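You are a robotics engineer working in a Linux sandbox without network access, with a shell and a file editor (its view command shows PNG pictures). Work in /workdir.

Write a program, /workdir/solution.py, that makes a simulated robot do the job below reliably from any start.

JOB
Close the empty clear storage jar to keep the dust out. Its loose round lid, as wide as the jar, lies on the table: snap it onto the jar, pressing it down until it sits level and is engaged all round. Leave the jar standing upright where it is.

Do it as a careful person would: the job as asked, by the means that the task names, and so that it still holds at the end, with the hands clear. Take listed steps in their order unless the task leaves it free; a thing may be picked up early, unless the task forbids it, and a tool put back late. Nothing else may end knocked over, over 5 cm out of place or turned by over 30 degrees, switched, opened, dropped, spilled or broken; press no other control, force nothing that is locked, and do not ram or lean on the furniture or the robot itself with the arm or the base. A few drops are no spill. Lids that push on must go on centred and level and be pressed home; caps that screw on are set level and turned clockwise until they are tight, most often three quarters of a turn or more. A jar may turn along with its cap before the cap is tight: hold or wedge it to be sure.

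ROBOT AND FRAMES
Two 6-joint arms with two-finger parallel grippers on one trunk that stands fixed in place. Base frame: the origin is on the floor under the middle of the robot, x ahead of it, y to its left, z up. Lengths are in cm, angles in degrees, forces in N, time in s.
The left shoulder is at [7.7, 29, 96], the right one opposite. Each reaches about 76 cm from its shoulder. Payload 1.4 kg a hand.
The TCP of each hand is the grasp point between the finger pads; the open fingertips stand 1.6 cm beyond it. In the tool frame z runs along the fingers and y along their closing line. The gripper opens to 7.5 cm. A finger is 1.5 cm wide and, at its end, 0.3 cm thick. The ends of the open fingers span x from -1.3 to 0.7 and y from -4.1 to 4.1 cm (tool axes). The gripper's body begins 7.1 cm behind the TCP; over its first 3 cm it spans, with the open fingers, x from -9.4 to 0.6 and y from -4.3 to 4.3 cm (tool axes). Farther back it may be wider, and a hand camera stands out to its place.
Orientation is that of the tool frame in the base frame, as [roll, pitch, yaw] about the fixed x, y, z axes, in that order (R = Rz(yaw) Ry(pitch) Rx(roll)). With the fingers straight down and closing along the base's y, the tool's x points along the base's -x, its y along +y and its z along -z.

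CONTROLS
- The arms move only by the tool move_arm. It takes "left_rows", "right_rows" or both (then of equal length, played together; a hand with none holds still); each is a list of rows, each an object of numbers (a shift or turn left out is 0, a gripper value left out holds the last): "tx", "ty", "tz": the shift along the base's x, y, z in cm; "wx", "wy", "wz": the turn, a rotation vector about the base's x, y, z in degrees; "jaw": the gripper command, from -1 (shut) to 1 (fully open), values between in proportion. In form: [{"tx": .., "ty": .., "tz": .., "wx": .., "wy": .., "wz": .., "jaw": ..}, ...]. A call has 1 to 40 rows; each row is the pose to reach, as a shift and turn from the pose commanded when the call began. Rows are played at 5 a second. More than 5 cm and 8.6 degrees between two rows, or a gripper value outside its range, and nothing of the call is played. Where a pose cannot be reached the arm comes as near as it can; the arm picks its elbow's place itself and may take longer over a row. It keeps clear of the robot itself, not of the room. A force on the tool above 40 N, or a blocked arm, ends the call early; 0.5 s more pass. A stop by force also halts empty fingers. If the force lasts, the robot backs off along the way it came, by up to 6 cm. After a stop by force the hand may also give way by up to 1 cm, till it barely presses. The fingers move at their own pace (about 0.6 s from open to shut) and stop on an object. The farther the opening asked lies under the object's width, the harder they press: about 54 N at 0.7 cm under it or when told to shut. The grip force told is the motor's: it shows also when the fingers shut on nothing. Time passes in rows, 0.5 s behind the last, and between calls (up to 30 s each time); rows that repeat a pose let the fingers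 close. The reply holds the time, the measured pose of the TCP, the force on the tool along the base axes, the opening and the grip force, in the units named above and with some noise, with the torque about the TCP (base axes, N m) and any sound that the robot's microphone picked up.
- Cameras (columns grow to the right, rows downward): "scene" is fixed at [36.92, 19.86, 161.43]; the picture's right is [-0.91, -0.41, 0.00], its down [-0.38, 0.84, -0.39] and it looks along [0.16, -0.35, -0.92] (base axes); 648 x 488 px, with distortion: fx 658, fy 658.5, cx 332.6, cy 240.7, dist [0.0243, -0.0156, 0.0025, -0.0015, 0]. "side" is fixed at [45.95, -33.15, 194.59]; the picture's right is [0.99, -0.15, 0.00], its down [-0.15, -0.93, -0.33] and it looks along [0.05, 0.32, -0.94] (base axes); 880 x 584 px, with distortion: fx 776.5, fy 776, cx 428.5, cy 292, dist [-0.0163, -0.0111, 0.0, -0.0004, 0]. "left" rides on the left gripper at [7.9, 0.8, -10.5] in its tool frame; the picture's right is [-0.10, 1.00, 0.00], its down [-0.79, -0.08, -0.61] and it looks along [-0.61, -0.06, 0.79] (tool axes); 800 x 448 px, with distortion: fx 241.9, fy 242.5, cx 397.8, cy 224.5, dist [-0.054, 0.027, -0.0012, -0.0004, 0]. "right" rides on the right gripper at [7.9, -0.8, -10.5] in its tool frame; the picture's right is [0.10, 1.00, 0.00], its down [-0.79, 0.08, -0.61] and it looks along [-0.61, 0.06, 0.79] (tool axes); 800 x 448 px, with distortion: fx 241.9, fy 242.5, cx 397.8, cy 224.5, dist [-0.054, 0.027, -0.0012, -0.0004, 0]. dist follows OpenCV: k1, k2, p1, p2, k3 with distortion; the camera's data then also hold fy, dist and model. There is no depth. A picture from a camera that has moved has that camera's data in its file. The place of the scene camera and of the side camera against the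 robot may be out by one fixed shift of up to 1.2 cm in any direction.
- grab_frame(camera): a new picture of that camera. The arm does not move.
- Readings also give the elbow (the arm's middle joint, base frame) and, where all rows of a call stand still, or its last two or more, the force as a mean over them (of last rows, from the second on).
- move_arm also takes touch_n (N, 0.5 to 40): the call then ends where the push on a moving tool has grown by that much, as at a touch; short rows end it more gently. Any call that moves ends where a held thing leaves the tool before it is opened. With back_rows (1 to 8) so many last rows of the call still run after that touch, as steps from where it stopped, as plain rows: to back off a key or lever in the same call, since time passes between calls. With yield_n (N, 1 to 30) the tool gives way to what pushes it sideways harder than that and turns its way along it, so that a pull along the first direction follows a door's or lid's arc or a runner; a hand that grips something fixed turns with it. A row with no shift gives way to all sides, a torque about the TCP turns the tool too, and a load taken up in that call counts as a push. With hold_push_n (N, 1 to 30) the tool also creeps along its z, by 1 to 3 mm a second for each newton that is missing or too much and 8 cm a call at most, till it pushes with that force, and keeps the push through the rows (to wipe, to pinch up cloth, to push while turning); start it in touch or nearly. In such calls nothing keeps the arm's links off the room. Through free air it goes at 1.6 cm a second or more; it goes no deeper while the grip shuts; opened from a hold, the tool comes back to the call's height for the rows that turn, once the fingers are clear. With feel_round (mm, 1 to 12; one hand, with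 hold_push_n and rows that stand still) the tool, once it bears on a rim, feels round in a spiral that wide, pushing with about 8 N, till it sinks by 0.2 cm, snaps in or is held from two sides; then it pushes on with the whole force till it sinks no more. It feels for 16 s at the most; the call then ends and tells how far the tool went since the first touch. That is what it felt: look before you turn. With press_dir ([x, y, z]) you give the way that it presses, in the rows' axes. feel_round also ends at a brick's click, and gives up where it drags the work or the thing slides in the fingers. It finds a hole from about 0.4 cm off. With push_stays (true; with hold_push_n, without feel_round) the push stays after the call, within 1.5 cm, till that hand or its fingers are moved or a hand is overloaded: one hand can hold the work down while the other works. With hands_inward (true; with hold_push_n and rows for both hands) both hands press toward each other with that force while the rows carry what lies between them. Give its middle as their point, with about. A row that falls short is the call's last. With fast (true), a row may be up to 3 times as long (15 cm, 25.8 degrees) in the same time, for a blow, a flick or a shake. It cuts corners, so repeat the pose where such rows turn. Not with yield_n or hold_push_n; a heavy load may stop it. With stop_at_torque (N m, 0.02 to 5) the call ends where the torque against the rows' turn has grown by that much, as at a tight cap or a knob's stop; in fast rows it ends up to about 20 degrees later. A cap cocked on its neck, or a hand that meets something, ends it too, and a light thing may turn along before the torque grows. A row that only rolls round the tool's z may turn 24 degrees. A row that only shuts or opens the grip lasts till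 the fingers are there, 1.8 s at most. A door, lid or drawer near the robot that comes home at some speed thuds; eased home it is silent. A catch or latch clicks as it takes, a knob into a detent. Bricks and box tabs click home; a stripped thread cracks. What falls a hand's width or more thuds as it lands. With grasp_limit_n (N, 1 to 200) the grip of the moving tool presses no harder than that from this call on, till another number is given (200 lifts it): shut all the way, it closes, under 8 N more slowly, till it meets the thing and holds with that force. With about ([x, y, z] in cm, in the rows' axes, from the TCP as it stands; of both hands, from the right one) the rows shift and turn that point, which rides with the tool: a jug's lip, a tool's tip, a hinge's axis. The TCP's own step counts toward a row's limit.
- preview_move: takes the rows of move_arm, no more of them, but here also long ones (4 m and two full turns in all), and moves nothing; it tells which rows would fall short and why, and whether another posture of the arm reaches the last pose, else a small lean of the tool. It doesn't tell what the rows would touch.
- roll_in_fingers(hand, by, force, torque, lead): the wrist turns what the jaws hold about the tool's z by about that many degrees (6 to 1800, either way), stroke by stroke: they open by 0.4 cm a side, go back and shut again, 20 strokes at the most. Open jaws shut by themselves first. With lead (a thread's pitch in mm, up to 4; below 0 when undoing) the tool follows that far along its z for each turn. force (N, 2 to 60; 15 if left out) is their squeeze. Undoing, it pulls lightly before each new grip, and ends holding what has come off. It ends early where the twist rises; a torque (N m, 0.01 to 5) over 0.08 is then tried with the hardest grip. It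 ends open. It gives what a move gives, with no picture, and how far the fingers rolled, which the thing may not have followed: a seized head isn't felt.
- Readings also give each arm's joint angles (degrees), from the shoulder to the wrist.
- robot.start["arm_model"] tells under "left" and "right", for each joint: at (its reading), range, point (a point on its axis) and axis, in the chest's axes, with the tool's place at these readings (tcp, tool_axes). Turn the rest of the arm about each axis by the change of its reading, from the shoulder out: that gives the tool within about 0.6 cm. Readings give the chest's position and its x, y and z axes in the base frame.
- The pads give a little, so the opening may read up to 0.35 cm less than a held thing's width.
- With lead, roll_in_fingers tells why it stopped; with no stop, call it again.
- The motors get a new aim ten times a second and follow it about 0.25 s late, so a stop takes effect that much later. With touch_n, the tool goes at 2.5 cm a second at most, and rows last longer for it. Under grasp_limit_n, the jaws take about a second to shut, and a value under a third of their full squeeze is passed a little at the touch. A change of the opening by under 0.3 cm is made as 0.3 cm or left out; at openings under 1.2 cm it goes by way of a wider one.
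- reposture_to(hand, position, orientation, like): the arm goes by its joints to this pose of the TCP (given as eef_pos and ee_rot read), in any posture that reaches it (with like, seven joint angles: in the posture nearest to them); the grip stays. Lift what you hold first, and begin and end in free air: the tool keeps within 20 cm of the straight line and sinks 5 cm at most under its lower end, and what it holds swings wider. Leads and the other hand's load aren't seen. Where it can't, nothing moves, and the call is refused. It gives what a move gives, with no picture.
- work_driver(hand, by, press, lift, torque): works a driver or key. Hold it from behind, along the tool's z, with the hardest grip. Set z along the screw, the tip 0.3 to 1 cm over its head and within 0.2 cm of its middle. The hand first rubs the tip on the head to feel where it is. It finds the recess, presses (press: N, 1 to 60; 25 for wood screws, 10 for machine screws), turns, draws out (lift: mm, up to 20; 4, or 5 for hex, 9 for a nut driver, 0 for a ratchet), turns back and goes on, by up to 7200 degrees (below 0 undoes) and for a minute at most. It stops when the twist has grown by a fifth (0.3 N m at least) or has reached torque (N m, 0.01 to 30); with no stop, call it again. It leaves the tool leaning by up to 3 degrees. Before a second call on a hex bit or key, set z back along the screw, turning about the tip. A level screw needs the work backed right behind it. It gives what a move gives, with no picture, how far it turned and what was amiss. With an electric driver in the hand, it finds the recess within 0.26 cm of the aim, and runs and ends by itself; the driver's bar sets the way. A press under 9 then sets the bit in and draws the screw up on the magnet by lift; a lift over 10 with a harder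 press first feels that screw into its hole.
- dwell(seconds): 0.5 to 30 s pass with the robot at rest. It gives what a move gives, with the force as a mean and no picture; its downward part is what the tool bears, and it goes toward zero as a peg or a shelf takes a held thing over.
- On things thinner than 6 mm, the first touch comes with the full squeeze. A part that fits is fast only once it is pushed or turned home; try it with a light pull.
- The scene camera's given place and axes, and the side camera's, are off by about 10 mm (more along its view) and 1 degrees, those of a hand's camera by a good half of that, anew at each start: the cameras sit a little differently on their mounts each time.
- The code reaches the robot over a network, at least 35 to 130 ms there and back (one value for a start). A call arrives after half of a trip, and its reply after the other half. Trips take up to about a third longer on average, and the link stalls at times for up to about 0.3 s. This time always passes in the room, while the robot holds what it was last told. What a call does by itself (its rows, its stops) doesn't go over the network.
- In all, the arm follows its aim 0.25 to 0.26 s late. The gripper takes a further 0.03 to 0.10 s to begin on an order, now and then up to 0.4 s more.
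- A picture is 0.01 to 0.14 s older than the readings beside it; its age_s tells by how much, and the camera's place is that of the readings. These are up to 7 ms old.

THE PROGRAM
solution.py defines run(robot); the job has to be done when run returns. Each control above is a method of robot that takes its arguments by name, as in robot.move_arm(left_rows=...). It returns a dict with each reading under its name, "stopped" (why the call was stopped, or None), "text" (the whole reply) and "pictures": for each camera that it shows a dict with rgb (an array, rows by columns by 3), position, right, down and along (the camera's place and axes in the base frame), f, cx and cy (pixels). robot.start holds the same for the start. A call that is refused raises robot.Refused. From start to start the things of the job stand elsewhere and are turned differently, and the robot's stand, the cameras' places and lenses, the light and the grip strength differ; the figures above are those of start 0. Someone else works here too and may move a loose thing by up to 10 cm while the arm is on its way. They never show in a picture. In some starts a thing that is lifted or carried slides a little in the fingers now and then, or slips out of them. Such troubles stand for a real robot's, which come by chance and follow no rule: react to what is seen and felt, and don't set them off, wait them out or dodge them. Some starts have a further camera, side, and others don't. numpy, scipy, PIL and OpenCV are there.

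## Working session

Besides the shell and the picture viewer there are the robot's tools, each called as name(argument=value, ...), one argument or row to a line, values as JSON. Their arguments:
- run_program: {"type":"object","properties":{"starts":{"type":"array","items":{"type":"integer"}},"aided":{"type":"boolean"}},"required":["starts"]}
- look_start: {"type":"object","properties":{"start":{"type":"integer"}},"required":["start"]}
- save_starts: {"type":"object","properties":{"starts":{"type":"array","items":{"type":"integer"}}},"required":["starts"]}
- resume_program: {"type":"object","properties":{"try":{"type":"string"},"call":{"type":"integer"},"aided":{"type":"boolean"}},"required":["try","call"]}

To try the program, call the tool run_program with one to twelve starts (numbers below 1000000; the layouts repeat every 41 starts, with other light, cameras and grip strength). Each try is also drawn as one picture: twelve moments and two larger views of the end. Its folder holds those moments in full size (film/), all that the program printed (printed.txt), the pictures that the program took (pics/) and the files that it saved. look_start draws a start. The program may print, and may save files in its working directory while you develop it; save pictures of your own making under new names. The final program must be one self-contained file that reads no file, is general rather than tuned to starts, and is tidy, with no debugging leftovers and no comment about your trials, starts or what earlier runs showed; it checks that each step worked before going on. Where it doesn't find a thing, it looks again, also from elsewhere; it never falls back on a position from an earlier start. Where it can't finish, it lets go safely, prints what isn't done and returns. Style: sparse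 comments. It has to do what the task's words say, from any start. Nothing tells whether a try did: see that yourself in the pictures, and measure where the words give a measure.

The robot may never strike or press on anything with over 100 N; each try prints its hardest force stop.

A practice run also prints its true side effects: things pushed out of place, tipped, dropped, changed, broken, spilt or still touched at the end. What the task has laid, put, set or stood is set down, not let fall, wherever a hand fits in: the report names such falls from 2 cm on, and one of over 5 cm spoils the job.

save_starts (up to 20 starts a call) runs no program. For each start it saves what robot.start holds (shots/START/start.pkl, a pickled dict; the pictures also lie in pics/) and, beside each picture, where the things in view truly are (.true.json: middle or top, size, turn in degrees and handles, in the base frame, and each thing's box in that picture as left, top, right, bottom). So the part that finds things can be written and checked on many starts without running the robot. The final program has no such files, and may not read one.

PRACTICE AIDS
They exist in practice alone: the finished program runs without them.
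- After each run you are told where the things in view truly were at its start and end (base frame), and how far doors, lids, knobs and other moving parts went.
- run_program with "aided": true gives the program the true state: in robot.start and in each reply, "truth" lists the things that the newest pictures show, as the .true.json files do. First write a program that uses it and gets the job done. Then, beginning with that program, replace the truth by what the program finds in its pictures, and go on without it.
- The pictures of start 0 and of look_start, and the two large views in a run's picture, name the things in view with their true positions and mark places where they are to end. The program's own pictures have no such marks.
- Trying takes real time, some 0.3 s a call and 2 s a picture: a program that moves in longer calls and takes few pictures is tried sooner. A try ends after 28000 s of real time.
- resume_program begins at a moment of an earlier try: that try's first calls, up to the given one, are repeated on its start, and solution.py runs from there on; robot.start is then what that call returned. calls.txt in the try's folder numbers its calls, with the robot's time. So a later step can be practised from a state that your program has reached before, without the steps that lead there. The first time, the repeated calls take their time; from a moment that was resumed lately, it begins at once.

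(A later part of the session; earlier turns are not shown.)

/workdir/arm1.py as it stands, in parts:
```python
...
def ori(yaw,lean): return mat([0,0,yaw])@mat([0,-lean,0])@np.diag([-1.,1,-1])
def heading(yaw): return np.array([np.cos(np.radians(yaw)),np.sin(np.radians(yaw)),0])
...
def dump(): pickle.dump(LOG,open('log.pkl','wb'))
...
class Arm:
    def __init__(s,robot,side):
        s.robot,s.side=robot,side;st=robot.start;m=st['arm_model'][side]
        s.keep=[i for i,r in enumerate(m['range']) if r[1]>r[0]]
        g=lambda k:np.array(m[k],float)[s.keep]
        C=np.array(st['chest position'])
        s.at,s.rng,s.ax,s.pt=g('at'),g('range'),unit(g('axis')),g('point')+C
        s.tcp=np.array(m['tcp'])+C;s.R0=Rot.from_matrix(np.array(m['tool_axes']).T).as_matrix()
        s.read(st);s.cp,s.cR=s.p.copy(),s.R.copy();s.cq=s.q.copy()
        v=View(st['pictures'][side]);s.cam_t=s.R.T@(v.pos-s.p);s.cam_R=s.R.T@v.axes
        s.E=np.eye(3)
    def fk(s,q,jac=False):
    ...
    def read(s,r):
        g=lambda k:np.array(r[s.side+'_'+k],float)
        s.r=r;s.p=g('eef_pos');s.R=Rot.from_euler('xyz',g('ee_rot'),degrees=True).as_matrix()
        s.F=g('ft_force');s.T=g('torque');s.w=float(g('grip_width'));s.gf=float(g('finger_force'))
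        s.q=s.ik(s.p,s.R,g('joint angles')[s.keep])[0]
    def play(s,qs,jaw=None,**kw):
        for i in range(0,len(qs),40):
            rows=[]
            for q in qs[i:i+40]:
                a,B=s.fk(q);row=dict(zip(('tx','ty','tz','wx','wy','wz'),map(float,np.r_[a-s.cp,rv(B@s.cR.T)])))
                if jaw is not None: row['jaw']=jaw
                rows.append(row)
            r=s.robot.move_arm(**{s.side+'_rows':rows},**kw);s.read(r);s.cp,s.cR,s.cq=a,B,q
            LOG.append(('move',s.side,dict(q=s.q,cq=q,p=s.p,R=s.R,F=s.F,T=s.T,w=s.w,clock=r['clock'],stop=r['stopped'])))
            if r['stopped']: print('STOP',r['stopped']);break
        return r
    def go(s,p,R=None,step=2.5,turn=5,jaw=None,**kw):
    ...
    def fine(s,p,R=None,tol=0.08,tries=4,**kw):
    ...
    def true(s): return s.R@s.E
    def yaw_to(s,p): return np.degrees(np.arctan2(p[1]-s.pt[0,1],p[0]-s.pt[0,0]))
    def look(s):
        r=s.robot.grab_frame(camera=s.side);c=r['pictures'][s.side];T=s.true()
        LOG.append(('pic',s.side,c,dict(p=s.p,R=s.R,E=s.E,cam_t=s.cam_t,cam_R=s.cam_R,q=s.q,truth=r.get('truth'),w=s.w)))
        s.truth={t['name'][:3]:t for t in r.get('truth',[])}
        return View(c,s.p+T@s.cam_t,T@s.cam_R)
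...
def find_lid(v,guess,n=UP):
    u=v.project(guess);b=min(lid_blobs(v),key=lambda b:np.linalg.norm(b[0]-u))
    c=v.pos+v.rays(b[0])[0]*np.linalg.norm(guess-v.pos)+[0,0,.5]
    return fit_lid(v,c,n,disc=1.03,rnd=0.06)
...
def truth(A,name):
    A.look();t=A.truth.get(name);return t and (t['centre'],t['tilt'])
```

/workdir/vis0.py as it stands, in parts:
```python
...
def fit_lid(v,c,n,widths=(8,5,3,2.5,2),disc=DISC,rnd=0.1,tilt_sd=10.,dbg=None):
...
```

View /workdir/pics/a.png

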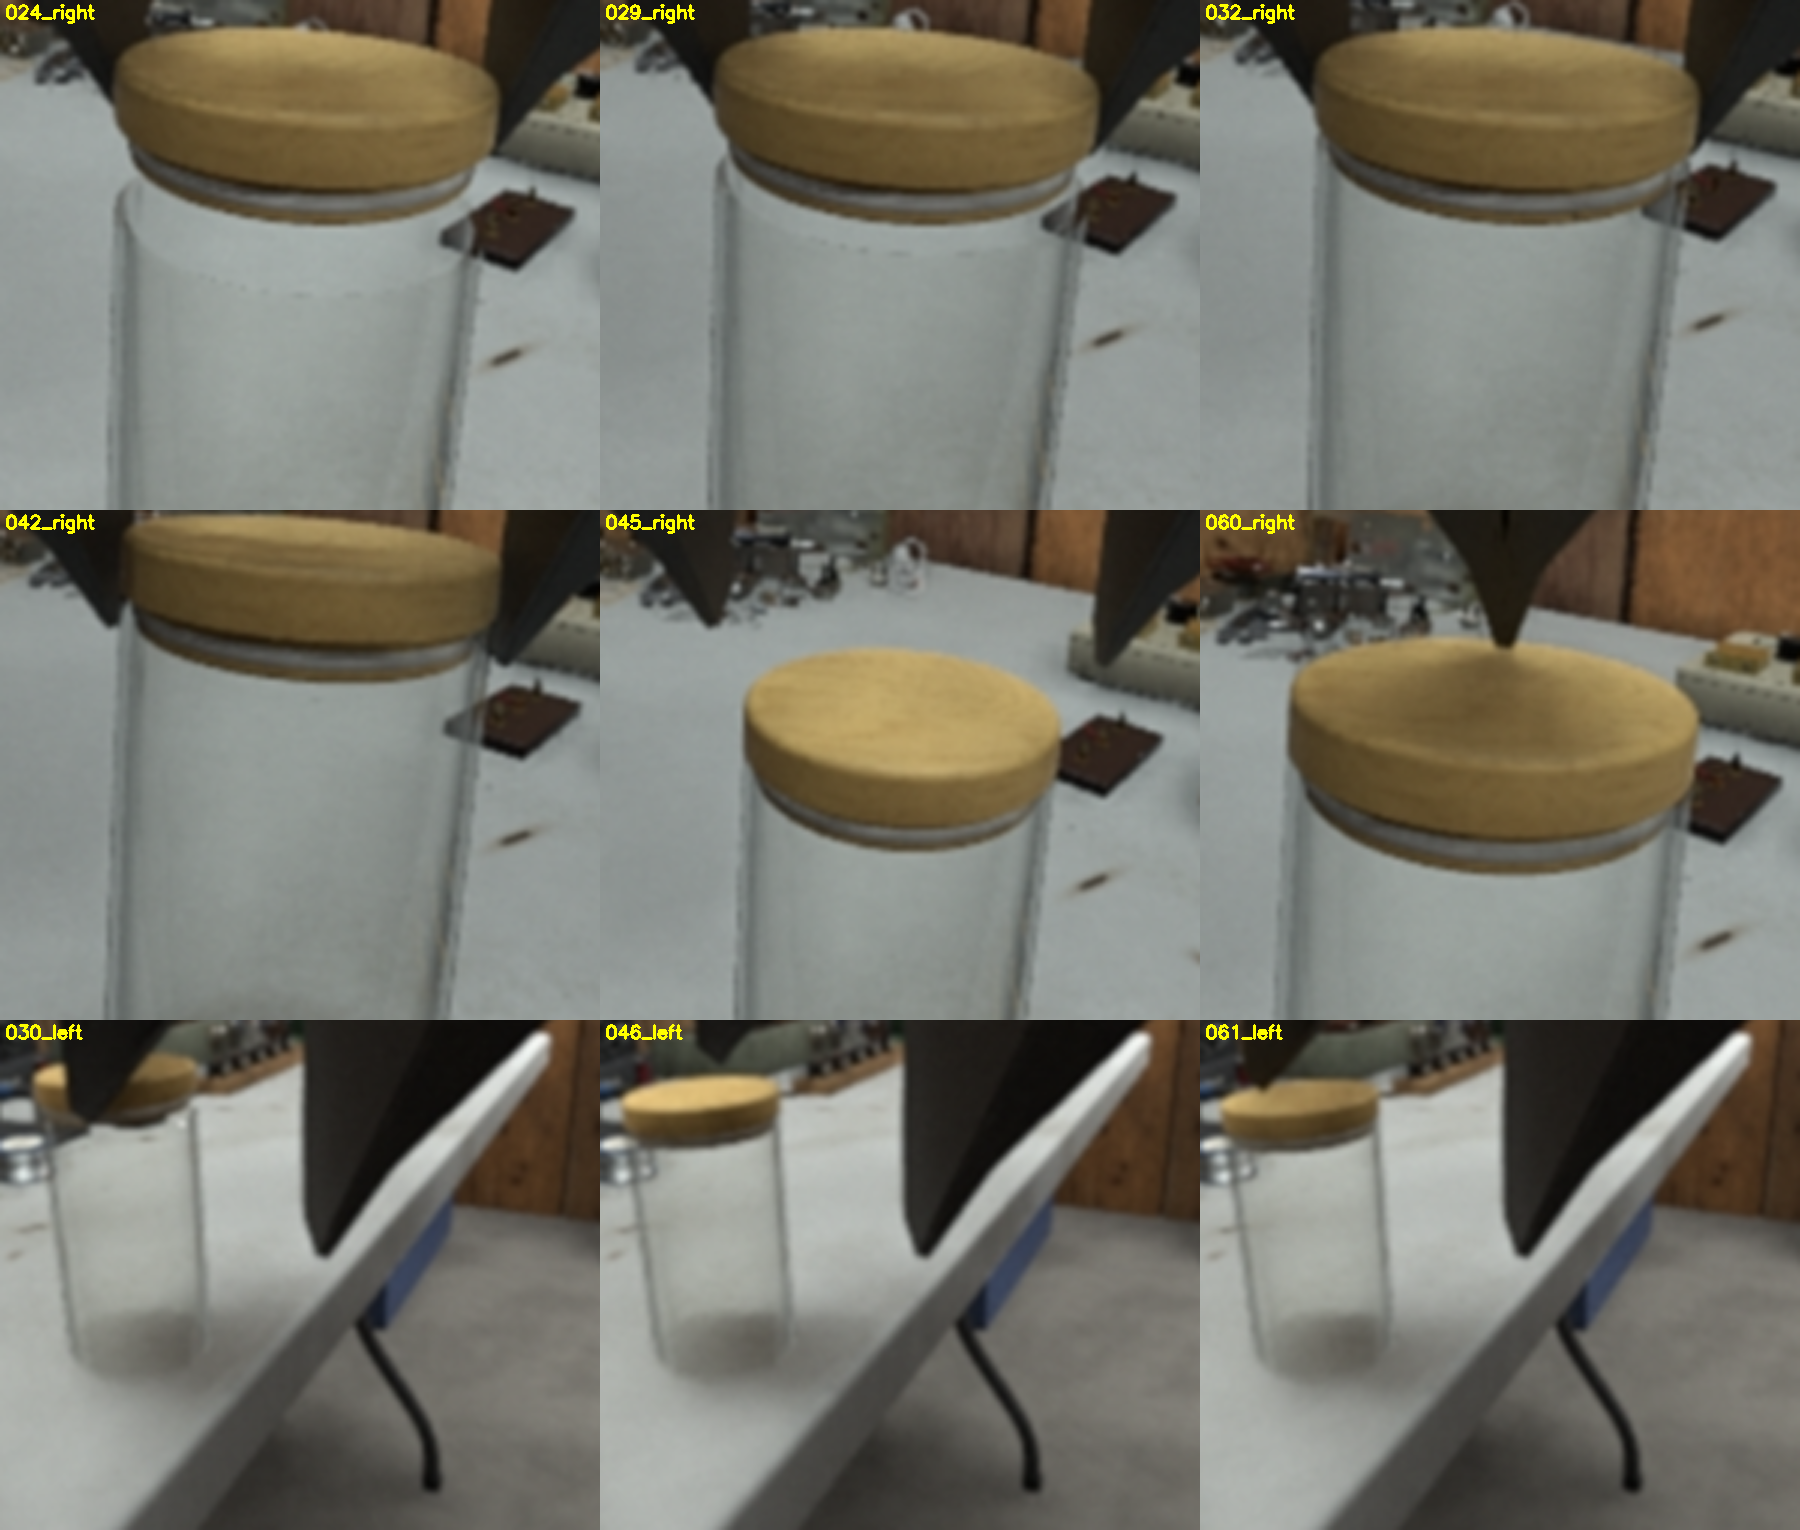

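```bash
cd /workdir; sed -n '38,50p' runs/006_start22/calls.txt | tr '\n' ';'
python3 - <<'E'
import re
s=open('arm1.py').read()
s=s.replace("s.truth={t['name'][:3]:t for t in r.get('truth',[])}","s.truth={{'glass storage jar':'gla','lid':'lid'}.get(t['name']):t for t in r.get('truth',[])}")
s=s.replace("if r['stopped']: print('STOP',r['stopped']);break","if r['stopped']:\n                print('STOP',r['stopped']);s.cp,s.cR,s.cq=s.p,s.R,s.q;break")
s=s.replace("def __init__(s,robot,side):\n        s.robot,s.side=robot,side;st=robot.start;","def __init__(s,robot,side,st=None):\n        s.robot,s.side=robot,side;st=st or robot.start;")
s+='''
def restore(robot,run,start,call):
    st=pickle.load(open(f'/workdir/shots/{start}/start.pkl','rb'));log=pickle.load(open(f'/workdir/runs/{run}/log.pkl','rb'))[:call]
    A={k:Arm(robot,k,st) for k in('right','left')}
    for e in log:
        a=A.get(e[1])
        if e[0]=='move': a.cq=e[2]['cq'];a.cp,a.cR=a.fk(a.cq);a.q,a.p,a.R=e[2]['q'],e[2]['p'],e[2]['R']
        elif a: a.E,a.cam_t,a.cam_R=e[3]['E'],e[3]['cam_t'],e[3]['cam_R']
    return A['right'],A['left']
def state(A,tag):
    A.look();t=A.truth;f=lambda k:(t[k]['centre'],t[k]['tilt']) if k in t else None
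    print(tag,'p',A.p,'F',A.F,'lid',f('lid'),'jar',f('gla'),A.r.get('heard'))
'''
open('arm1.py','w').write(s)
E
cat > exp.py <<'E'
KJ=np.array([80,80,80,10,10,10.])
def press(R,p,O,forces):
    R.go(p+[0,0,1],O);R.fine(p+[0,0,.4],O,tries=2);R.go(p,O,step=.4)
    q0=R.q.copy();J=R.fk(q0,True)[2];Jt=np.degrees(J[:3]+np.cross(np.radians(J[3:].T),O@np.array([.6,0,1.55])).T)/100
    for F in forces:
        q=q0+np.degrees(Jt.T@[0,0,-F]/KJ)
        r=R.play([(q+R.cq)/2,q,q,q,q]);state(R,f'press{F}');print('    dq',R.q-q0,'cq',q-R.q,'tau',(np.degrees(J[:3])/100).T@R.F+J[3:].T@R.T,'off',np.linalg.norm(R.fk(q)[0]-R.p).round(1))
        if r['stopped']:break
    R.play([R.cq+(q0-R.cq)*t for t in np.linspace(.2,1,5)]);R.go(R.p+[0,0,1.5],O);state(R,'end')
    return r
def run(robot):
  try:
    R,L=restore(robot,'006_start22',22,42)
    top=np.array([60.8,0.1,86.7]);y=R.yaw_to(top);O=ori(y,42)
    p=top-O@np.array([.6,0,1.55])
    r=press(R,p,O,(2,4,6,8,10,12,14,16,18,20,24))
    print(list(r))
  finally: dump()
E
cat vis0.py arm1.py exp.py > solution.py
```

```text
38 39.0 s move_arm;39 39.1 s grab_frame;40 39.3 s grab_frame;41 40.8 s move_arm;42 42.1 s move_arm;43 43.6 s move_arm;44 43.7 s grab_frame;45 45.0 s move_arm;46 45.1 s grab_frame;47 46.4 s move_arm;48 46.6 s grab_frame;49 47.8 s move_arm;50 48.0 s grab_frame;
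```

```bash
cd /workdir; sed -i "s/22,42)/22,41)/" exp.py; cat vis0.py arm1.py exp.py > solution.py
```

```text
(no output)
```

resume_program(
  try="runs/006_start22",
  call=41,
  aided=true,
)

```text
start 22: the program ran to its end; ended at 61 s after 19 calls; force stops 0; side effects: none; picture: runs/007_start22/film.png
truly, at the start (base frame, cm): glass storage jar middle [60.1, -0.3, 79.7], turned -143.0 degrees; lid middle [64.0, -10.0, 74.9], turned -90.0 degrees
truly, at the end (base frame, cm): glass storage jar middle [60.7, 0.1, 79.7], turned -142.0 degrees; lid middle [60.7, 0.1, 85.7], turned -79.0 degrees; turret board middle [88.0, 2.5, 74.9], turned -96.0 degrees; circuit board middle [87.5, -8.5, 74.8], turned -86.0 degrees; solder reel middle [85.3, -20.7, 75.5], turned -90.0 degrees; yellow-violet-red power resistor middle [94.5, -11.0, 74.8], turned -90.0 degrees; brown-black-orange power resistor middle [96.1, -11.0, 74.8], turned -88.0 degrees; glass fuse middle [94.2, -17.8, 74.7], turned -90.0 degrees; glass fuse middle [96.0, -17.8, 74.7], turned -90.0 degrees; axial capacitor middle [98.7, -12.5, 74.9], turned -90.0 degrees; parts tray middle [98.5, -13.0, 74.9], turned -90.0 degrees
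press2 p [60.6  -0.12 88.38] F [5.2 2.9 3.3] lid ([60.8, 0.1, 85.8], 0) jar ([60.8, 0.1, 79.7], 0) None
    dq [-0.05 -0.02  0.17 -0.15  0.03  0.04] cq [ 0.05  0.89  0.39  1.78 -0.01 -0.04] tau [ 0.02 -2.37 -2.57 -1.59 -0.    0.01] off 1.8
press4 p [60.54 -0.06 88.28] F [3.6 1.5 4.2] lid ([60.8, 0.1, 85.8], 0) jar ([60.8, 0.1, 79.7], 0) None
    dq [ 0.05 -0.06  0.48 -0.42  0.14  0.04] cq [-0.05  1.81  0.64  3.67 -0.09 -0.05] tau [-0.28 -2.81 -2.5  -1.35  0.09 -0.02] off 3.6
press6 p [60.5  -0.06 88.18] F [3.9 3.1 7.3] lid ([60.8, 0.1, 85.8], 0) jar ([60.8, 0.1, 79.7], 0) None
    dq [ 0.07 -0.14  0.86 -0.72  0.15  0.05] cq [-0.07  2.76  0.83  5.59 -0.08 -0.06] tau [ 0.56 -4.78 -3.96 -2.   -0.16 -0.  ] off 5.4
press8 p [60.47 -0.12 88.11] F [-0.3 -1.6  7.1] lid ([60.7, 0.0, 85.8], 0) jar ([60.8, 0.1, 79.7], 0) None
    dq [ 0.03  0.13  0.29 -0.02  0.12  0.02] cq [-0.03  3.35  1.96  6.53 -0.03 -0.04] tau [-0.79 -4.29 -2.6  -0.85  0.2  -0.05] off 7.1
press10 p [60.4  -0.18 87.88] F [-3.3 -1.4  7.9] lid ([60.7, 0.0, 85.7], 0) jar ([60.7, 0.1, 79.7], 0) snap
    dq [ 0.01  0.03  0.95 -0.48  0.11  0.01] cq [-0.01  4.33  1.86  8.61  0.   -0.03] tau [ 0.22 -4.6  -2.35 -0.46 -0.07  0.01] off 8.7
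STOP stopped in row 5 (right hand): the arm was blocked (hand on something outside); the commanded pose is now the measured one
press12 p [60.84  0.12 88.46] F [-1.  -0.7  0.3] lid ([60.7, 0.1, 85.7], 0) jar ([60.7, 0.1, 79.7], 0) None
    dq [ 0.07 -0.26  1.1  -2.04  0.14  0.05] cq [-0.07  5.49  2.28 11.79 -0.01 -0.08] tau [-0.1  -0.21  0.04  0.09  0.01  0.03] off 11.3
end p [59.52 -0.58 89.  ] F [6.  3.  0.6] lid ([60.7, 0.1, 85.7], 0) jar ([60.7, 0.1, 79.7], 0) None
['stopped', 'text', 'clock', 'left_eef_pos', 'left_ee_rot', 'left_ft_force', 'left_mean force', 'left_torque', 'left_grip_width', 'left_finger_force', 'left_joint angles', 'left_elbow', 'right_eef_pos', 'right_ee_rot', 'right_ft_force', 'right_mean force', 'right_torque', 'right_grip_width', 'right_finger_force', 'right_joint angles', 'right_elbow', "right joints allow a turn about the tool's z of", 'chest position', 'chest axes', 'stops so far', 'stopped in row 5 (right hand)', 'truth', 'pictures']
```

```bash
cd /workdir; D=runs/$(ls runs | tail -1); head -12 $D/printed.txt | sed 's/  */ /g'
```

```text
press2 p [60.6 -0.12 88.38] F [5.2 2.9 3.3] lid ([60.8, 0.1, 85.8], 0) jar ([60.8, 0.1, 79.7], 0) None
 dq [-0.05 -0.02 0.17 -0.15 0.03 0.04] cq [ 0.05 0.89 0.39 1.78 -0.01 -0.04] tau [ 0.02 -2.37 -2.57 -1.59 -0. 0.01] off 1.8
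press4 p [60.54 -0.06 88.28] F [3.6 1.5 4.2] lid ([60.8, 0.1, 85.8], 0) jar ([60.8, 0.1, 79.7], 0) None
 dq [ 0.05 -0.06 0.48 -0.42 0.14 0.04] cq [-0.05 1.81 0.64 3.67 -0.09 -0.05] tau [-0.28 -2.81 -2.5 -1.35 0.09 -0.02] off 3.6
press6 p [60.5 -0.06 88.18] F [3.9 3.1 7.3] lid ([60.8, 0.1, 85.8], 0) jar ([60.8, 0.1, 79.7], 0) None
 dq [ 0.07 -0.14 0.86 -0.72 0.15 0.05] cq [-0.07 2.76 0.83 5.59 -0.08 -0.06] tau [ 0.56 -4.78 -3.96 -2. -0.16 -0. ] off 5.4
press8 p [60.47 -0.12 88.11] F [-0.3 -1.6 7.1] lid ([60.7, 0.0, 85.8], 0) jar ([60.8, 0.1, 79.7], 0) None
 dq [ 0.03 0.13 0.29 -0.02 0.12 0.02] cq [-0.03 3.35 1.96 6.53 -0.03 -0.04] tau [-0.79 -4.29 -2.6 -0.85 0.2 -0.05] off 7.1
press10 p [60.4 -0.18 87.88] F [-3.3 -1.4 7.9] lid ([60.7, 0.0, 85.7], 0) jar ([60.7, 0.1, 79.7], 0) snap
 dq [ 0.01 0.03 0.95 -0.48 0.11 0.01] cq [-0.01 4.33 1.86 8.61 0. -0.03] tau [ 0.22 -4.6 -2.35 -0.46 -0.07 0.01] off 8.7
STOP stopped in row 5 (right hand): the arm was blocked (hand on something outside); the commanded pose is now the measured one
press12 p [60.84 0.12 88.46] F [-1. -0.7 0.3] lid ([60.7, 0.1, 85.7], 0) jar ([60.7, 0.1, 79.7], 0) None
```

```bash
cd /workdir; cat > exp.py <<'E'
KJ=np.array([80,80,80,10,10,10.])
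def press(R,p,O,F,hold=None):
    R.go(p+[0,0,1],O);R.fine(p+[0,0,.4],O,tries=2);R.go(p,O,step=.4)
    q0=R.q.copy();J=R.fk(q0,True)[2];Jt=np.degrees(J[:3]+np.cross(np.radians(J[3:].T),O@np.array([.6,0,1.55])).T)/100
    q=q0+np.degrees(Jt.T@[0,0,-F]/KJ)
    r=R.play([q0+(q-q0)*t for t in(.2,.4,.6,.8,1,1,1,1)]);state(R,f'press{F}');print('  mean',r.get('right_mean force'))
    if hold:
        r=robot_.move_arm(right_rows=[{}]*15,hold_push_n=hold,press_dir=[0,0,-1]);R.read(r);state(R,'hold');print(r['text'][-420:])
        r=robot_.dwell(seconds=1);R.read(r);state(R,'after');return
    R.play([R.cq+(q0-R.cq)*t for t in np.linspace(.2,1,5)]);R.go(R.p+[0,0,1.5],O)
def run(robot):
  global robot_;robot_=robot
  try:
    R,L=restore(robot,'006_start22',22,41)
    top=np.array([60.8,0.1,86.7]);y=R.yaw_to(top);O=ori(y,42)
    p=top-O@np.array([.6,0,1.55])
    for a in (180,0,90,270):
        press(R,p+2.4*heading(y+a),O,6)
    for a in (180,0,90,270):
        press(R,p+2.4*heading(y+a),O,10)
    press(R,p,O,10)
    R.go(R.p+[0,0,1],O,jaw=1);R.play([R.q]*4,jaw=1)
    grip=top-[0,0,0.6]-O@np.array([0,0,0.9])
    R.go(grip+[0,0,2],O);R.fine(grip+[0,0,2],O);R.go(grip,O,step=.5);R.play([R.q]*5,jaw=-1);state(R,'grip')
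    R.go(R.p+[0,0,1.5],O,step=.5);state(R,'lift');R.go(R.p-[0,0,1.0],O,step=.5);state(R,'down');R.play([R.q]*4,jaw=1)
    R.go(R.p+[0,0,3],O);R.play([R.q]*4,jaw=-1)
    top=np.array(R.truth['lid']['centre'])+[0,0,1];p=top-O@np.array([.6,0,1.55])
    press(R,p,O,8,hold=16)
  finally: dump()
E
cat vis0.py arm1.py exp.py > solution.py
```

```text
(no output)
```

resume_program(
  try="runs/006_start22",
  call=41,
  aided=true,
)

```text
start 22: the program ran to its end; ended at 172 s after 99 calls; force stops 0; side effects: none; picture: runs/008_start22/film.png
truly, at the start (base frame, cm): glass storage jar middle [60.1, -0.3, 79.7], turned -143.0 degrees; lid middle [64.0, -10.0, 74.9], turned -90.0 degrees
truly, at the end (base frame, cm): glass storage jar middle [60.3, 0.0, 79.7], turned -142.0 degrees; lid middle [60.4, 0.0, 85.8], turned -79.0 degrees; turret board middle [88.0, 2.5, 74.9], turned -96.0 degrees; circuit board middle [87.5, -8.5, 74.8], turned -86.0 degrees; solder reel middle [85.3, -20.7, 75.5], turned -90.0 degrees; yellow-violet-red power resistor middle [94.5, -11.0, 74.8], turned -90.0 degrees; brown-black-orange power resistor middle [96.1, -11.0, 74.8], turned -88.0 degrees; glass fuse middle [94.2, -17.8, 74.7], turned -90.0 degrees; glass fuse middle [96.0, -17.8, 74.7], turned -90.0 degrees; axial capacitor middle [98.7, -12.5, 74.9], turned -90.0 degrees; parts tray middle [98.5, -13.0, 74.9], turned -90.0 degrees; axial capacitor middle [101.3, -12.5, 74.9], turned -90.0 degrees
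press6 p [58.06 -1.46 88.11] F [-0.3 -0.8  5.7] lid ([60.8, 0.1, 85.8], 3) jar ([60.8, 0.1, 79.7], 0) None
  mean [-0.41, -0.4, 5.48]
press6 p [62.18  0.94 88.24] F [-5.7 -3.2  2.9] lid ([60.8, 0.1, 85.8], 0) jar ([60.7, 0.1, 79.7], 0) None
  mean [-1.5, -1.27, 3.87]
press6 p [59.1   1.96 88.22] F [-3.5 -1.9  4.2] lid ([60.8, 0.1, 85.8], 0) jar ([60.7, 0.1, 79.7], 0) None
  mean [-3.58, -2.05, 4.34]
press6 p [61.66 -2.15 88.21] F [-0.4 -0.1  5.5] lid ([60.8, 0.1, 85.8], 0) jar ([60.8, 0.1, 79.7], 0) None
  mean [-1.71, -0.5, 5.48]
press10 p [57.77 -1.44 88.05] F [1.6 0.9 9.6] lid ([60.7, 0.0, 85.8], 1) jar ([60.7, 0.0, 79.8], 1) None
  mean [0.7, 0.61, 9.17]
press10 p [61.9   0.8  88.07] F [-1.1 -0.7  7.7] lid ([60.7, 0.1, 85.8], 0) jar ([60.7, 0.0, 79.7], 0) None
  mean [-1.55, -0.61, 8.27]
press10 p [59.03  1.78 88.06] F [ 0.  -0.5  8.5] lid ([60.7, 0.0, 85.8], 0) jar ([60.6, 0.0, 79.7], 0) None
  mean [-0.93, -0.32, 8.51]
press10 p [61.39 -2.32 88.03] F [ 2.3  1.1 11. ] lid ([60.7, 0.0, 85.8], 0) jar ([60.6, 0.0, 79.7], 0) None
  mean [3.82, 1.32, 10.52]
press10 p [60.27  0.02 88.04] F [ 3.4  1.4 10.3] lid ([60.7, 0.0, 85.8], 0) jar ([60.6, 0.0, 79.7], 0) None
  mean [3.47, 1.8, 10.24]
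grip p [60.15 -0.27 86.72] F [ 0.9 -0.3  0.9] lid ([60.6, 0.1, 85.8], 0) jar ([60.6, 0.1, 79.7], 0) None
lift p [59.5  -0.61 86.92] F [ 2.9  1.6 -2.1] lid ([59.9, -0.2, 85.9], 2) jar ([59.7, -0.4, 79.8], 2) None
down p [59.9  -0.41 86.67] F [6.5 4.  2.8] lid ([60.4, 0.0, 85.8], 0) jar ([60.3, 0.0, 79.7], 0) None
press8 p [59.77 -0.42 88.15] F [-1.6 -1.4  6.3] lid ([60.3, 0.0, 85.8], 0) jar ([60.3, 0.0, 79.7], 0) None
  mean [-3.0, -1.52, 6.2]
hold p [62.51  1.14 88.62] F [0.6 0.1 0.6] lid ([60.4, 0.0, 85.8], 0) jar ([60.3, 0.0, 79.7], 0) None
finger_force: 9.9
right_joint angles: [28.6, 54.8, 0.0, 58.6, 15.0, 89.2, 0.1]
right_elbow: [26.7, -18.7, 111.18]
right joints allow a turn about the tool's z of: [120.0, -120.0]
chest position: [-0.01, -0.01, 95.99]
chest axes: [[1.0, 0.0, 0.0], [0.0, 1.0, 0.0], [0.0, 0.0, 1.0]]
stops so far: 1
stopped in row 15 (right hand): the arm was blocked (hand on something outside); the commanded pose is now the measured one
after p [62.32  1.01 88.4 ] F [-0.8 -1.1 -0.3] lid ([60.4, 0.0, 85.8], 0) jar ([60.3, 0.0, 79.7], 0) None
```

```bash
cd /workdir; D=runs/$(ls runs | tail -1); head -12 $D/printed.txt | sed 's/  */ /g'
```

```text
press6 p [58.06 -1.46 88.11] F [-0.3 -0.8 5.7] lid ([60.8, 0.1, 85.8], 3) jar ([60.8, 0.1, 79.7], 0) None
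 mean [-0.41, -0.4, 5.48]
press6 p [62.18 0.94 88.24] F [-5.7 -3.2 2.9] lid ([60.8, 0.1, 85.8], 0) jar ([60.7, 0.1, 79.7], 0) None
 mean [-1.5, -1.27, 3.87]
press6 p [59.1 1.96 88.22] F [-3.5 -1.9 4.2] lid ([60.8, 0.1, 85.8], 0) jar ([60.7, 0.1, 79.7], 0) None
 mean [-3.58, -2.05, 4.34]
press6 p [61.66 -2.15 88.21] F [-0.4 -0.1 5.5] lid ([60.8, 0.1, 85.8], 0) jar ([60.8, 0.1, 79.7], 0) None
 mean [-1.71, -0.5, 5.48]
press10 p [57.77 -1.44 88.05] F [1.6 0.9 9.6] lid ([60.7, 0.0, 85.8], 1) jar ([60.7, 0.0, 79.8], 1) None
 mean [0.7, 0.61, 9.17]
press10 p [61.9 0.8 88.07] F [-1.1 -0.7 7.7] lid ([60.7, 0.1, 85.8], 0) jar ([60.7, 0.0, 79.7], 0) None
 mean [-1.55, -0.61, 8.27]
```

```bash
cd /workdir; cat > exp.py <<'E'
KJ=np.array([80,80,80,10,10,10.])
def press(R,p,O,F):
    R.go(p+[0,0,1],O);R.fine(p+[0,0,.4],O,tries=2);R.go(p,O,step=.4)
    q0=R.q.copy();J=R.fk(q0,True)[2];Jt=np.degrees(J[:3]+np.cross(np.radians(J[3:].T),O@np.array([.6,0,1.55])).T)/100
    d=np.degrees(Jt.T@[0,0,-1]/KJ);t0=R.r['clock']
    fs=list(np.linspace(0,F,int(F/2)+1)[1:])
    r=R.play([q0+d*f for f in fs+[F]*4+fs[::-1][1:]+[1,1]]);state(R,f'press{F}');print('  dur',r['clock']-t0,'rows',2*len(fs)+5,np.linalg.norm(R.fk(q0+d*F)[0]-R.p))
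    R.go(R.p+[0,0,1.5],O)
def run(robot):
  try:
    R,L=restore(robot,'006_start22',22,41)
    top=np.array([60.8,0.1,86.7]);y=R.yaw_to(top);O=ori(y,42)
    p=top-O@np.array([.6,0,1.55])
    for F in (12,14,18,24):
        press(R,p,O,F)
    for a in (180,0,90,270):
        press(R,p+2.0*heading(y+a),O,14)
    R.go(R.p+[0,0,1],O,jaw=1);R.play([R.q]*4,jaw=1);state(R,'open')
    top=np.array(R.truth['lid']['centre'])+[0,0,1]
    grip=top+[0,0,0.1]-O@np.array([0,0,0.9])
    R.go(grip+[0,0,2],O);R.fine(grip+[0,0,2],O);R.go(grip,O,step=.5);R.play([R.q]*5,jaw=-1);state(R,'grip')
    R.go(R.p+[0,0,4],O,step=.5);state(R,'lift')
  finally: dump()
E
cat vis0.py arm1.py exp.py > solution.py
```

```text
(no output)
```

resume_program(
  try="runs/006_start22",
  call=41,
  aided=true,
)

```text
start 22: the program ran to its end; ended at 142 s after 64 calls; force stops 0; side effects: jar was pushed out of place; jar/cap is still touched; picture: runs/009_start22/film.png
truly, at the start (base frame, cm): glass storage jar middle [60.1, -0.3, 79.7], turned -143.0 degrees; lid middle [64.0, -10.0, 74.9], turned -90.0 degrees
truly, at the end (base frame, cm): glass storage jar middle [59.9, -0.4, 82.4], turned -142.0 degrees; lid middle [60.1, -0.2, 88.4], turned -79.0 degrees; turret board middle [88.0, 2.5, 74.9], turned -96.0 degrees; circuit board middle [87.5, -8.5, 74.8], turned -86.0 degrees; solder reel middle [85.3, -20.7, 75.5], turned -90.0 degrees; yellow-violet-red power resistor middle [94.5, -11.0, 74.8], turned -90.0 degrees; brown-black-orange power resistor middle [96.1, -11.0, 74.8], turned -88.0 degrees; glass fuse middle [94.2, -17.8, 74.7], turned -90.0 degrees; glass fuse middle [96.0, -17.8, 74.7], turned -90.0 degrees; axial capacitor middle [98.7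, -12.5, 74.9], turned -90.0 degrees; parts tray middle [98.5, -13.0, 74.9], turned -90.0 degrees
press12 p [60.42 -0.15 88.45] F [5.4 2.3 1.5] lid ([60.8, 0.1, 85.8], 0) jar ([60.8, 0.1, 79.7], 0) None
  dur 4.100000000000001 rows 17 10.907756169604259
press14 p [60.32 -0.39 88.42] F [1.5 1.7 0. ] lid ([60.8, 0.1, 85.8], 0) jar ([60.8, 0.1, 79.7], 0) None
  dur 4.399999999999999 rows 19 12.53119482560215
press18 p [60.48 -0.13 88.42] F [-0.5 -1.3  0.3] lid ([60.8, 0.1, 85.8], 0) jar ([60.8, 0.1, 79.7], 0) None
  dur 5.299999999999997 rows 23 16.137756304173184
press24 p [60.13 -0.26 88.47] F [5.8 3.6 1.4] lid ([60.8, 0.1, 85.8], 0) jar ([60.8, 0.1, 79.7], 0) None
  dur 6.5 rows 29 20.410811807127157
press14 p [58.39 -1.21 88.44] F [2.9 2.1 1.1] lid ([60.8, 0.1, 85.8], 0) jar ([60.8, 0.1, 79.7], 0) None
  dur 4.3999999999999915 rows 19 12.143189455305462
press14 p [62.25  0.94 88.46] F [4.9 1.9 0.9] lid ([60.8, 0.0, 85.8], 0) jar ([60.7, 0.0, 79.7], 0) None
  dur 4.3999999999999915 rows 19 13.096336284560216
press14 p [59.39  1.7  88.42] F [-1.4 -1.4  0.3] lid ([60.8, 0.1, 85.8], 0) jar ([60.7, 0.0, 79.8], 0) None
  dur 4.400000000000006 rows 19 12.619782531629225
press14 p [61.15 -1.98 88.4 ] F [-2.9 -1.4  0.6] lid ([60.7, 0.0, 85.8], 0) jar ([60.7, 0.0, 79.7], 0) None
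  dur 4.499999999999986 rows 19 12.451934503410955
open p [61.1  -1.95 89.91] F [3.8 1.5 0.9] lid ([60.7, 0.0, 85.8], 0) jar ([60.7, 0.0, 79.7], 0) None
grip p [60.07 -0.28 87.48] F [-2.7 -1.8 -0.1] lid ([60.7, 0.1, 85.8], 0) jar ([60.6, 0.1, 79.7], 0) None
lift p [59.48 -0.53 90.2 ] F [ 4.   1.2 -0.8] lid ([60.1, -0.2, 88.4], 2) jar ([59.9, -0.4, 82.4], 2) None
```

```bash
cd /workdir; python3 - <<'E'
s=open('arm1.py').read()
s=s.replace("            if r['stopped']:\n","            if r.get('heard'): print('HEARD',r['heard'],r['clock'])\n            if r['stopped']:\n")
s=s.replace("c=r['pictures'][s.side];T=s.true()","c=r['pictures'][s.side];T=s.true()\n        if r['text']!='taken': print('TEXT',r['text'])")
open('arm1.py','w').write(s)
E
cat > exp.py <<'E'
KJ=np.array([80,80,80,10,10,10.])
def press(R,p,O,F):
    R.go(p+[0,0,1],O);R.fine(p+[0,0,.4],O,tries=2);R.go(p,O,step=.4)
    q0=R.q.copy();J=R.fk(q0,True)[2];Jt=np.degrees(J[:3]+np.cross(np.radians(J[3:].T),O@np.array([.6,0,1.55])).T)/100
    d=np.degrees(Jt.T@[0,0,-1]/KJ);t0=R.r['clock']
    fs=list(np.linspace(0,F,int(F/2)+1)[1:])
    r=R.play([q0+d*f for f in fs+[F]*4+fs[::-1][1:]+[1,1]]);state(R,f'press{F}')
    R.go(R.p+[0,0,1.5],O)
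def lift(R,O):
    R.go(R.p+[0,0,1],O,jaw=1);R.play([R.q]*4,jaw=1);state(R,'open')
    top=np.array(R.truth['lid']['centre'])+[0,0,1]
    grip=top+[0,0,0.1]-O@np.array([0,0,0.9])
    R.go(grip+[0,0,2],O);R.fine(grip+[0,0,2],O);R.go(grip,O,step=.5);R.play([R.q]*5,jaw=-1);state(R,'grip');p=R.p
    R.go(R.p+[0,0,2],O,step=.5);state(R,'lift')
    R.go(p,O,step=.4);state(R,'down');R.play([R.q]*4,jaw=1);R.go(R.p+[0,0,3],O);R.play([R.q]*4,jaw=-1);state(R,'free')
def run(robot):
  try:
    R,L=restore(robot,'006_start22',22,41)
    top=np.array([60.8,0.1,86.7]);y=R.yaw_to(top);O=ori(y,42)
    lift(R,O)
    for F in (6,16):
        top=np.array(R.truth['lid']['centre'])+[0,0,.9];p=top-O@np.array([.6,0,1.55])
        press(R,p,O,F)
        lift(R,O)
  finally: dump()
E
cat vis0.py arm1.py exp.py > solution.py
```

```text
(no output)
```

resume_program(
  try="runs/006_start22",
  call=41,
  aided=true,
)

```text
start 22: the program ran to its end; ended at 122 s after 67 calls; force stops 0; side effects: none; picture: runs/010_start22/film.png
truly, at the start (base frame, cm): glass storage jar middle [60.1, -0.3, 79.7], turned -143.0 degrees; lid middle [64.0, -10.0, 74.9], turned -90.0 degrees
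truly, at the end (base frame, cm): glass storage jar middle [60.6, 0.0, 79.7], turned -141.0 degrees; lid middle [60.7, 0.0, 85.8], turned -77.0 degrees; turret board middle [88.0, 2.5, 74.9], turned -96.0 degrees; circuit board middle [87.5, -8.5, 74.8], turned -86.0 degrees; solder reel middle [85.3, -20.7, 75.5], turned -90.0 degrees; yellow-violet-red power resistor middle [94.5, -11.0, 74.8], turned -90.0 degrees; brown-black-orange power resistor middle [96.1, -11.0, 74.8], turned -88.0 degrees; glass fuse middle [94.2, -17.8, 74.7], turned -90.0 degrees; glass fuse middle [96.0, -17.8, 74.7], turned -90.0 degrees; axial capacitor middle [98.7, -12.5, 74.9], turned -90.0 degrees; parts tray middle [98.5, -13.0, 74.9], turned -90.0 degrees
open p [58.94 -1.16 90.84] F [-0.6  0.3 -0.1] lid ([60.7, 0.0, 85.8], 0) jar ([60.8, 0.1, 79.7], 0) None
grip p [60.19 -0.3  87.6 ] F [-0.2 -0.2 -0.4] lid ([60.7, 0.0, 85.8], 0) jar ([60.8, 0.1, 79.7], 0) None
lift p [59.95 -0.31 89.12] F [-7.4 -3.6 -0.9] lid ([60.5, -0.1, 87.4], 0) jar ([60.8, 0.1, 79.7], 0) None
down p [60.16 -0.31 87.7 ] F [-1.6 -1.   0.1] lid ([60.7, 0.0, 85.9], 0) jar ([60.7, 0.0, 79.7], 0) None
free p [60.15 -0.39 90.43] F [-6.7 -3.2 -1.6] lid ([60.7, 0.0, 85.8], 0) jar ([60.7, 0.0, 79.7], 0) None
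HEARD snap 66.3
press6 p [60.46 -0.17 88.41] F [-2.1 -1.1  0.1] lid ([60.7, 0.1, 85.8], 0) jar ([60.7, 0.1, 79.7], 0) None
open p [60.15 -0.19 90.72] F [-1.6 -0.3 -1.6] lid ([60.7, 0.0, 85.8], 0) jar ([60.7, 0.1, 79.7], 0) None
grip p [60.26 -0.41 87.44] F [-2.1 -0.5  0.4] lid ([60.8, 0.1, 85.8], 0) jar ([60.8, 0.1, 79.7], 0) None
lift p [59.49 -0.81 87.91] F [ 2.   1.5 -1.8] lid ([59.9, -0.4, 86.2], 3) jar ([59.7, -0.5, 80.1], 3) None
down p [60.19 -0.46 87.45] F [-5.1 -3.3 -1.2] lid ([60.7, 0.0, 85.8], 0) jar ([60.6, 0.0, 79.8], 0) None
free p [59.81 -0.56 90.06] F [9.8 5.2 1.2] lid ([60.6, -0.1, 85.8], 0) jar ([60.6, -0.1, 79.7], 0) None
press16 p [60.06 -0.41 88.41] F [-4.7 -2.9 -0.1] lid ([60.6, -0.1, 85.8], 0) jar ([60.6, -0.1, 79.7], 0) None
open p [59.84 -0.49 90.29] F [ 0.6  0.5 -0.1] lid ([60.6, -0.1, 85.8], 0) jar ([60.6, -0.1, 79.7], 0) None
HEARD pop 113.7
grip p [59.88 -0.33 87.26] F [4.4 1.4 0.1] lid ([60.6, -0.1, 85.8], 0) jar ([60.6, 0.0, 79.7], 0) pop
lift p [59.66 -0.54 88.69] F [-1.2 -0.5 -1.6] lid ([60.4, -0.2, 87.2], 0) jar ([60.6, 0.0, 79.7], 0) None
down p [59.78 -0.37 87.44] F [-8.2 -5.1 -2.2] lid ([60.5, -0.1, 86.0], 0) jar ([60.7, 0.0, 79.7], 0) None
free p [60.19 -0.23 91.04] F [-7.5 -3.4 -2.2] lid ([60.7, 0.0, 85.8], 0) jar ([60.6, 0.0, 79.7], 0) None
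```

```bash
cd /workdir; cat > exp.py <<'E'
KJ=np.array([80,80,80,10,10,10.])
def press(R,p,O,Fs):
    R.go(p+[0,0,1],O);print('a');R.fine(p+[0,0,.4],O,tries=2);print('b');R.go(p,O,step=.4);print('c',R.p-p,R.r.get('right_mean force'))
    q0=R.q.copy();J=R.fk(q0,True)[2];Jt=np.degrees(J[:3]+np.cross(np.radians(J[3:].T),O@np.array([.6,0,1.55])).T)/100
    d=np.degrees(Jt.T@[0,0,-1]/KJ);t0=R.r['clock']
    for F in Fs:
        fs=list(np.linspace(0,F,int(F/2)+2)[1:])
        r=R.play([q0+d*f for f in fs+[F]*4+fs[::-1][1:]+[1,1]]);R.look();print(F,R.truth['lid']['centre'],R.truth['lid']['tilt'],R.r['clock'])
    R.go(R.p+[0,0,1.5],O)
def run(robot):
  try:
    R,L=restore(robot,'006_start22',22,41)
    top=np.array([60.8,0.1,86.7]);y=R.yaw_to(top);O=ori(y,42)
    p=top-O@np.array([.6,0,1.55])
    press(R,p,O,(2,3,4,5,6,7,8,10,12,16,20,26))
    for a in (180,0,90,270):
        press(R,p+2.2*heading(y+a),O,(12,))
  finally: dump()
E
cat vis0.py arm1.py exp.py > solution.py
```

```text
(no output)
```

resume_program(
  try="runs/006_start22",
  call=41,
  aided=true,
)

```text
start 22: the program ran to its end; ended at 141 s after 57 calls; force stops 0; side effects: jar was pushed out of place; picture: runs/011_start22/film.png
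truly, at the start (base frame, cm): glass storage jar middle [60.1, -0.3, 79.7], turned -143.0 degrees; lid middle [64.0, -10.0, 74.9], turned -90.0 degrees
truly, at the end (base frame, cm): glass storage jar middle [65.0, 2.4, 79.7], turned -142.0 degrees; lid middle [64.9, 2.4, 85.8], turned -79.0 degrees; circuit board middle [87.5, -8.5, 74.8], turned -86.0 degrees; turret board middle [88.0, 2.5, 74.9], turned -96.0 degrees; solder reel middle [85.3, -20.7, 75.5], turned -90.0 degrees; yellow-violet-red power resistor middle [94.5, -11.0, 74.8], turned -90.0 degrees; brown-black-orange power resistor middle [96.1, -11.0, 74.8], turned -88.0 degrees; glass fuse middle [94.2, -17.8, 74.7], turned -90.0 degrees; glass fuse middle [96.0, -17.8, 74.7], turned -90.0 degrees; parts tray middle [98.5, -13.0, 74.9], turned -90.0 degrees; axial capacitor middle [98.7, -12.5, 74.9], turned -90.0 degrees
a
b
c [0.24 0.1  0.22] None
2 [60.9, 0.1, 85.8] 0 48.3
HEARD snap 51.0
3 [60.8, 0.1, 85.8] 0 51.0
4 [60.8, 0.1, 85.8] 0 54.0
5 [60.8, 0.1, 85.8] 0 57.0
6 [60.8, 0.1, 85.8] 0 60.4
7 [60.8, 0.1, 85.8] 0 63.8
8 [60.8, 0.1, 85.8] 0 67.6
10 [60.8, 0.1, 85.8] 0 71.9
12 [60.8, 0.1, 85.8] 0 76.6
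16 [60.8, 0.1, 85.8] 0 82.0
20 [61.1, 0.2, 85.9] 1 88.2
STOP stopped in row 17 (right hand): the arm was blocked (hand on something outside); the commanded pose is now the measured one
26 [60.8, 0.1, 85.8] 0 92.3
a
b
c [-0.2  -0.04  0.08] None
12 [61.0, 0.2, 85.8] 0 103.5
a
b
c [-0.3  -0.18  0.19] None
12 [64.9, 2.3, 85.8] 0 115.1
a
b
c [-0.79 -0.43 -1.8 ] None
12 [64.9, 2.4, 85.8] 0 126.6
a
b
c [-0.86 -0.45 -1.86] None
12 [64.9, 2.4, 85.8] 0 139.2
```

```bash
cd /workdir; cat > exp.py <<'E'
KJ=np.array([80,80,80,10,10,10.])
def seat(L,tag):
    v=L.look();c,n=seat.c,seat.n
    r=fit_lid(v,c,n,widths=(4,3,2,2),disc=1.03,rnd=.06);seat.c,seat.n=r[:2]
    print(tag,'lid',np.round(r[0],3).tolist(),np.degrees(r[1][:2]),round(r[2],2),L.truth['lid']['centre'],L.truth['gla']['centre'])
def run(robot):
  try:
    R,L=restore(robot,'006_start22',22,41)
    top=np.array([60.8,0.1,86.7]);y=R.yaw_to(top);O=ori(y,42)
    p=top-O@np.array([.6,0,1.55])
    v=L.look();seat.c,seat.n=find_lid(v,top)[:2];seat(L,'loose');seat(L,'loose')
    R.go(p+[0,0,1.2],O);R.go(p+[0,0,.5],O,step=.1);seat(L,'near');print(R.p-p)
    q0=R.q.copy();J=R.fk(q0,True)[2];Jt=np.degrees(J[:3]+np.cross(np.radians(J[3:].T),O@np.array([.6,0,1.55])).T)/100
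    d=np.degrees(Jt.T@[0,0,-1]/KJ)
    for F in np.arange(1,11.5,1):
        R.play([q0+d*f for f in np.linspace(F-1,F,6)]+[q0+d*F]*3);seat(L,f"{F} {R.r.get('right_mean force')} {R.p[2]}")
    R.play([q0+d*f for f in np.linspace(11,0,8)]);seat(L,'off')
    R.play([q0+d*f for f in [*np.linspace(0,18,12),18,18,18,*np.linspace(18,0,8)]]);seat(L,'off18')
  finally: dump()
E
cat vis0.py arm1.py exp.py > solution.py
```

```text
(no output)
```

resume_program(
  try="runs/006_start22",
  call=41,
  aided=true,
)

```text
start 22: the program ran to its end; ended at 82 s after 32 calls; force stops 0; side effects: none; picture: runs/012_start22/film.png
truly, at the start (base frame, cm): glass storage jar middle [60.1, -0.3, 79.7], turned -143.0 degrees; lid middle [64.0, -10.0, 74.9], turned -90.0 degrees
truly, at the end (base frame, cm): glass storage jar middle [60.8, 0.1, 79.7], turned -142.0 degrees; lid middle [60.7, 0.0, 85.8], turned -79.0 degrees; turret board middle [88.0, 2.5, 74.9], turned -96.0 degrees; circuit board middle [87.5, -8.5, 74.8], turned -86.0 degrees; solder reel middle [85.3, -20.7, 75.5], turned -90.0 degrees; yellow-violet-red power resistor middle [94.5, -11.0, 74.8], turned -90.0 degrees; brown-black-orange power resistor middle [96.1, -11.0, 74.8], turned -88.0 degrees; glass fuse middle [94.2, -17.8, 74.7], turned -90.0 degrees; glass fuse middle [96.0, -17.8, 74.7], turned -90.0 degrees; axial capacitor middle [98.7, -12.5, 74.9], turned -90.0 degrees; parts tray middle [98.5, -13.0, 74.9], turned -90.0 degrees
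loose lid [61.086, 0.051, 86.765] [0.39 2.96] 0.99 [60.7, 0.0, 85.8] [60.8, 0.1, 79.7]
loose lid [61.104, 0.043, 86.762] [0.33 2.9 ] 0.98 [60.7, 0.0, 85.8] [60.8, 0.1, 79.7]
near lid [61.129, -0.019, 86.729] [0.19 2.77] 0.97 [60.7, 0.0, 85.8] [60.8, 0.1, 79.7]
[-0.08 -0.12  0.29]
HEARD snap 47.8
1.0 [0.98, 0.65, 0.75] 88.44 lid [61.035, 0.079, 86.744] [0.23 2.62] 0.97 [60.7, 0.0, 85.8] [60.8, 0.1, 79.7]
2.0 [1.52, 0.79, 2.42] 88.4 lid [61.086, 0.028, 86.725] [0.21 2.79] 0.97 [60.7, 0.0, 85.8] [60.8, 0.1, 79.7]
3.0 [4.84, 2.96, 4.4] 88.35 lid [61.082, 0.045, 86.72] [0.2  2.66] 0.96 [60.7, 0.1, 85.8] [60.8, 0.1, 79.7]
4.0 [-3.09, -2.01, 3.1] 88.3 lid [61.05, 0.061, 86.724] [0.11 2.62] 0.97 [60.7, 0.0, 85.8] [60.8, 0.1, 79.7]
5.0 [-1.61, -0.94, 4.63] 88.27 lid [61.093, 0.023, 86.705] [0.18 2.7 ] 0.96 [60.7, 0.0, 85.8] [60.8, 0.1, 79.7]
6.0 [-5.04, -2.67, 4.27] 88.23 lid [61.054, 0.036, 86.709] [0.05 2.67] 0.97 [60.7, 0.0, 85.8] [60.8, 0.1, 79.7]
7.0 [4.38, 2.36, 7.52] 88.19 lid [61.165, -0.045, 86.668] [0.22 2.73] 0.96 [60.7, 0.1, 85.8] [60.8, 0.1, 79.7]
8.0 [0.9, 0.44, 7.28] 88.14 lid [61.115, -0.037, 86.681] [0.25 2.69] 0.96 [60.7, 0.0, 85.8] [60.8, 0.1, 79.7]
9.0 [4.04, 2.09, 9.46] 88.1 lid [61.136, -0.044, 86.656] [0.27 2.78] 0.97 [60.7, 0.0, 85.8] [60.8, 0.1, 79.7]
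10.0 [3.67, 2.17, 9.99] 88.06 lid [61.052, 0.045, 86.669] [0.17 2.65] 0.97 [60.7, 0.0, 85.8] [60.8, 0.1, 79.7]
11.0 [1.92, 1.02, 10.4] 88.0 lid [61.072, 0.001, 86.652] [0.23 2.63] 0.97 [60.7, 0.0, 85.8] [60.8, 0.1, 79.7]
off lid [61.108, -0.042, 86.655] [0.21 2.78] 0.97 [60.7, 0.0, 85.8] [60.8, 0.1, 79.7]
off18 lid [61.06, 0.008, 86.655] [0.38 2.66] 1.0 [60.7, 0.0, 85.8] [60.8, 0.1, 79.7]
```

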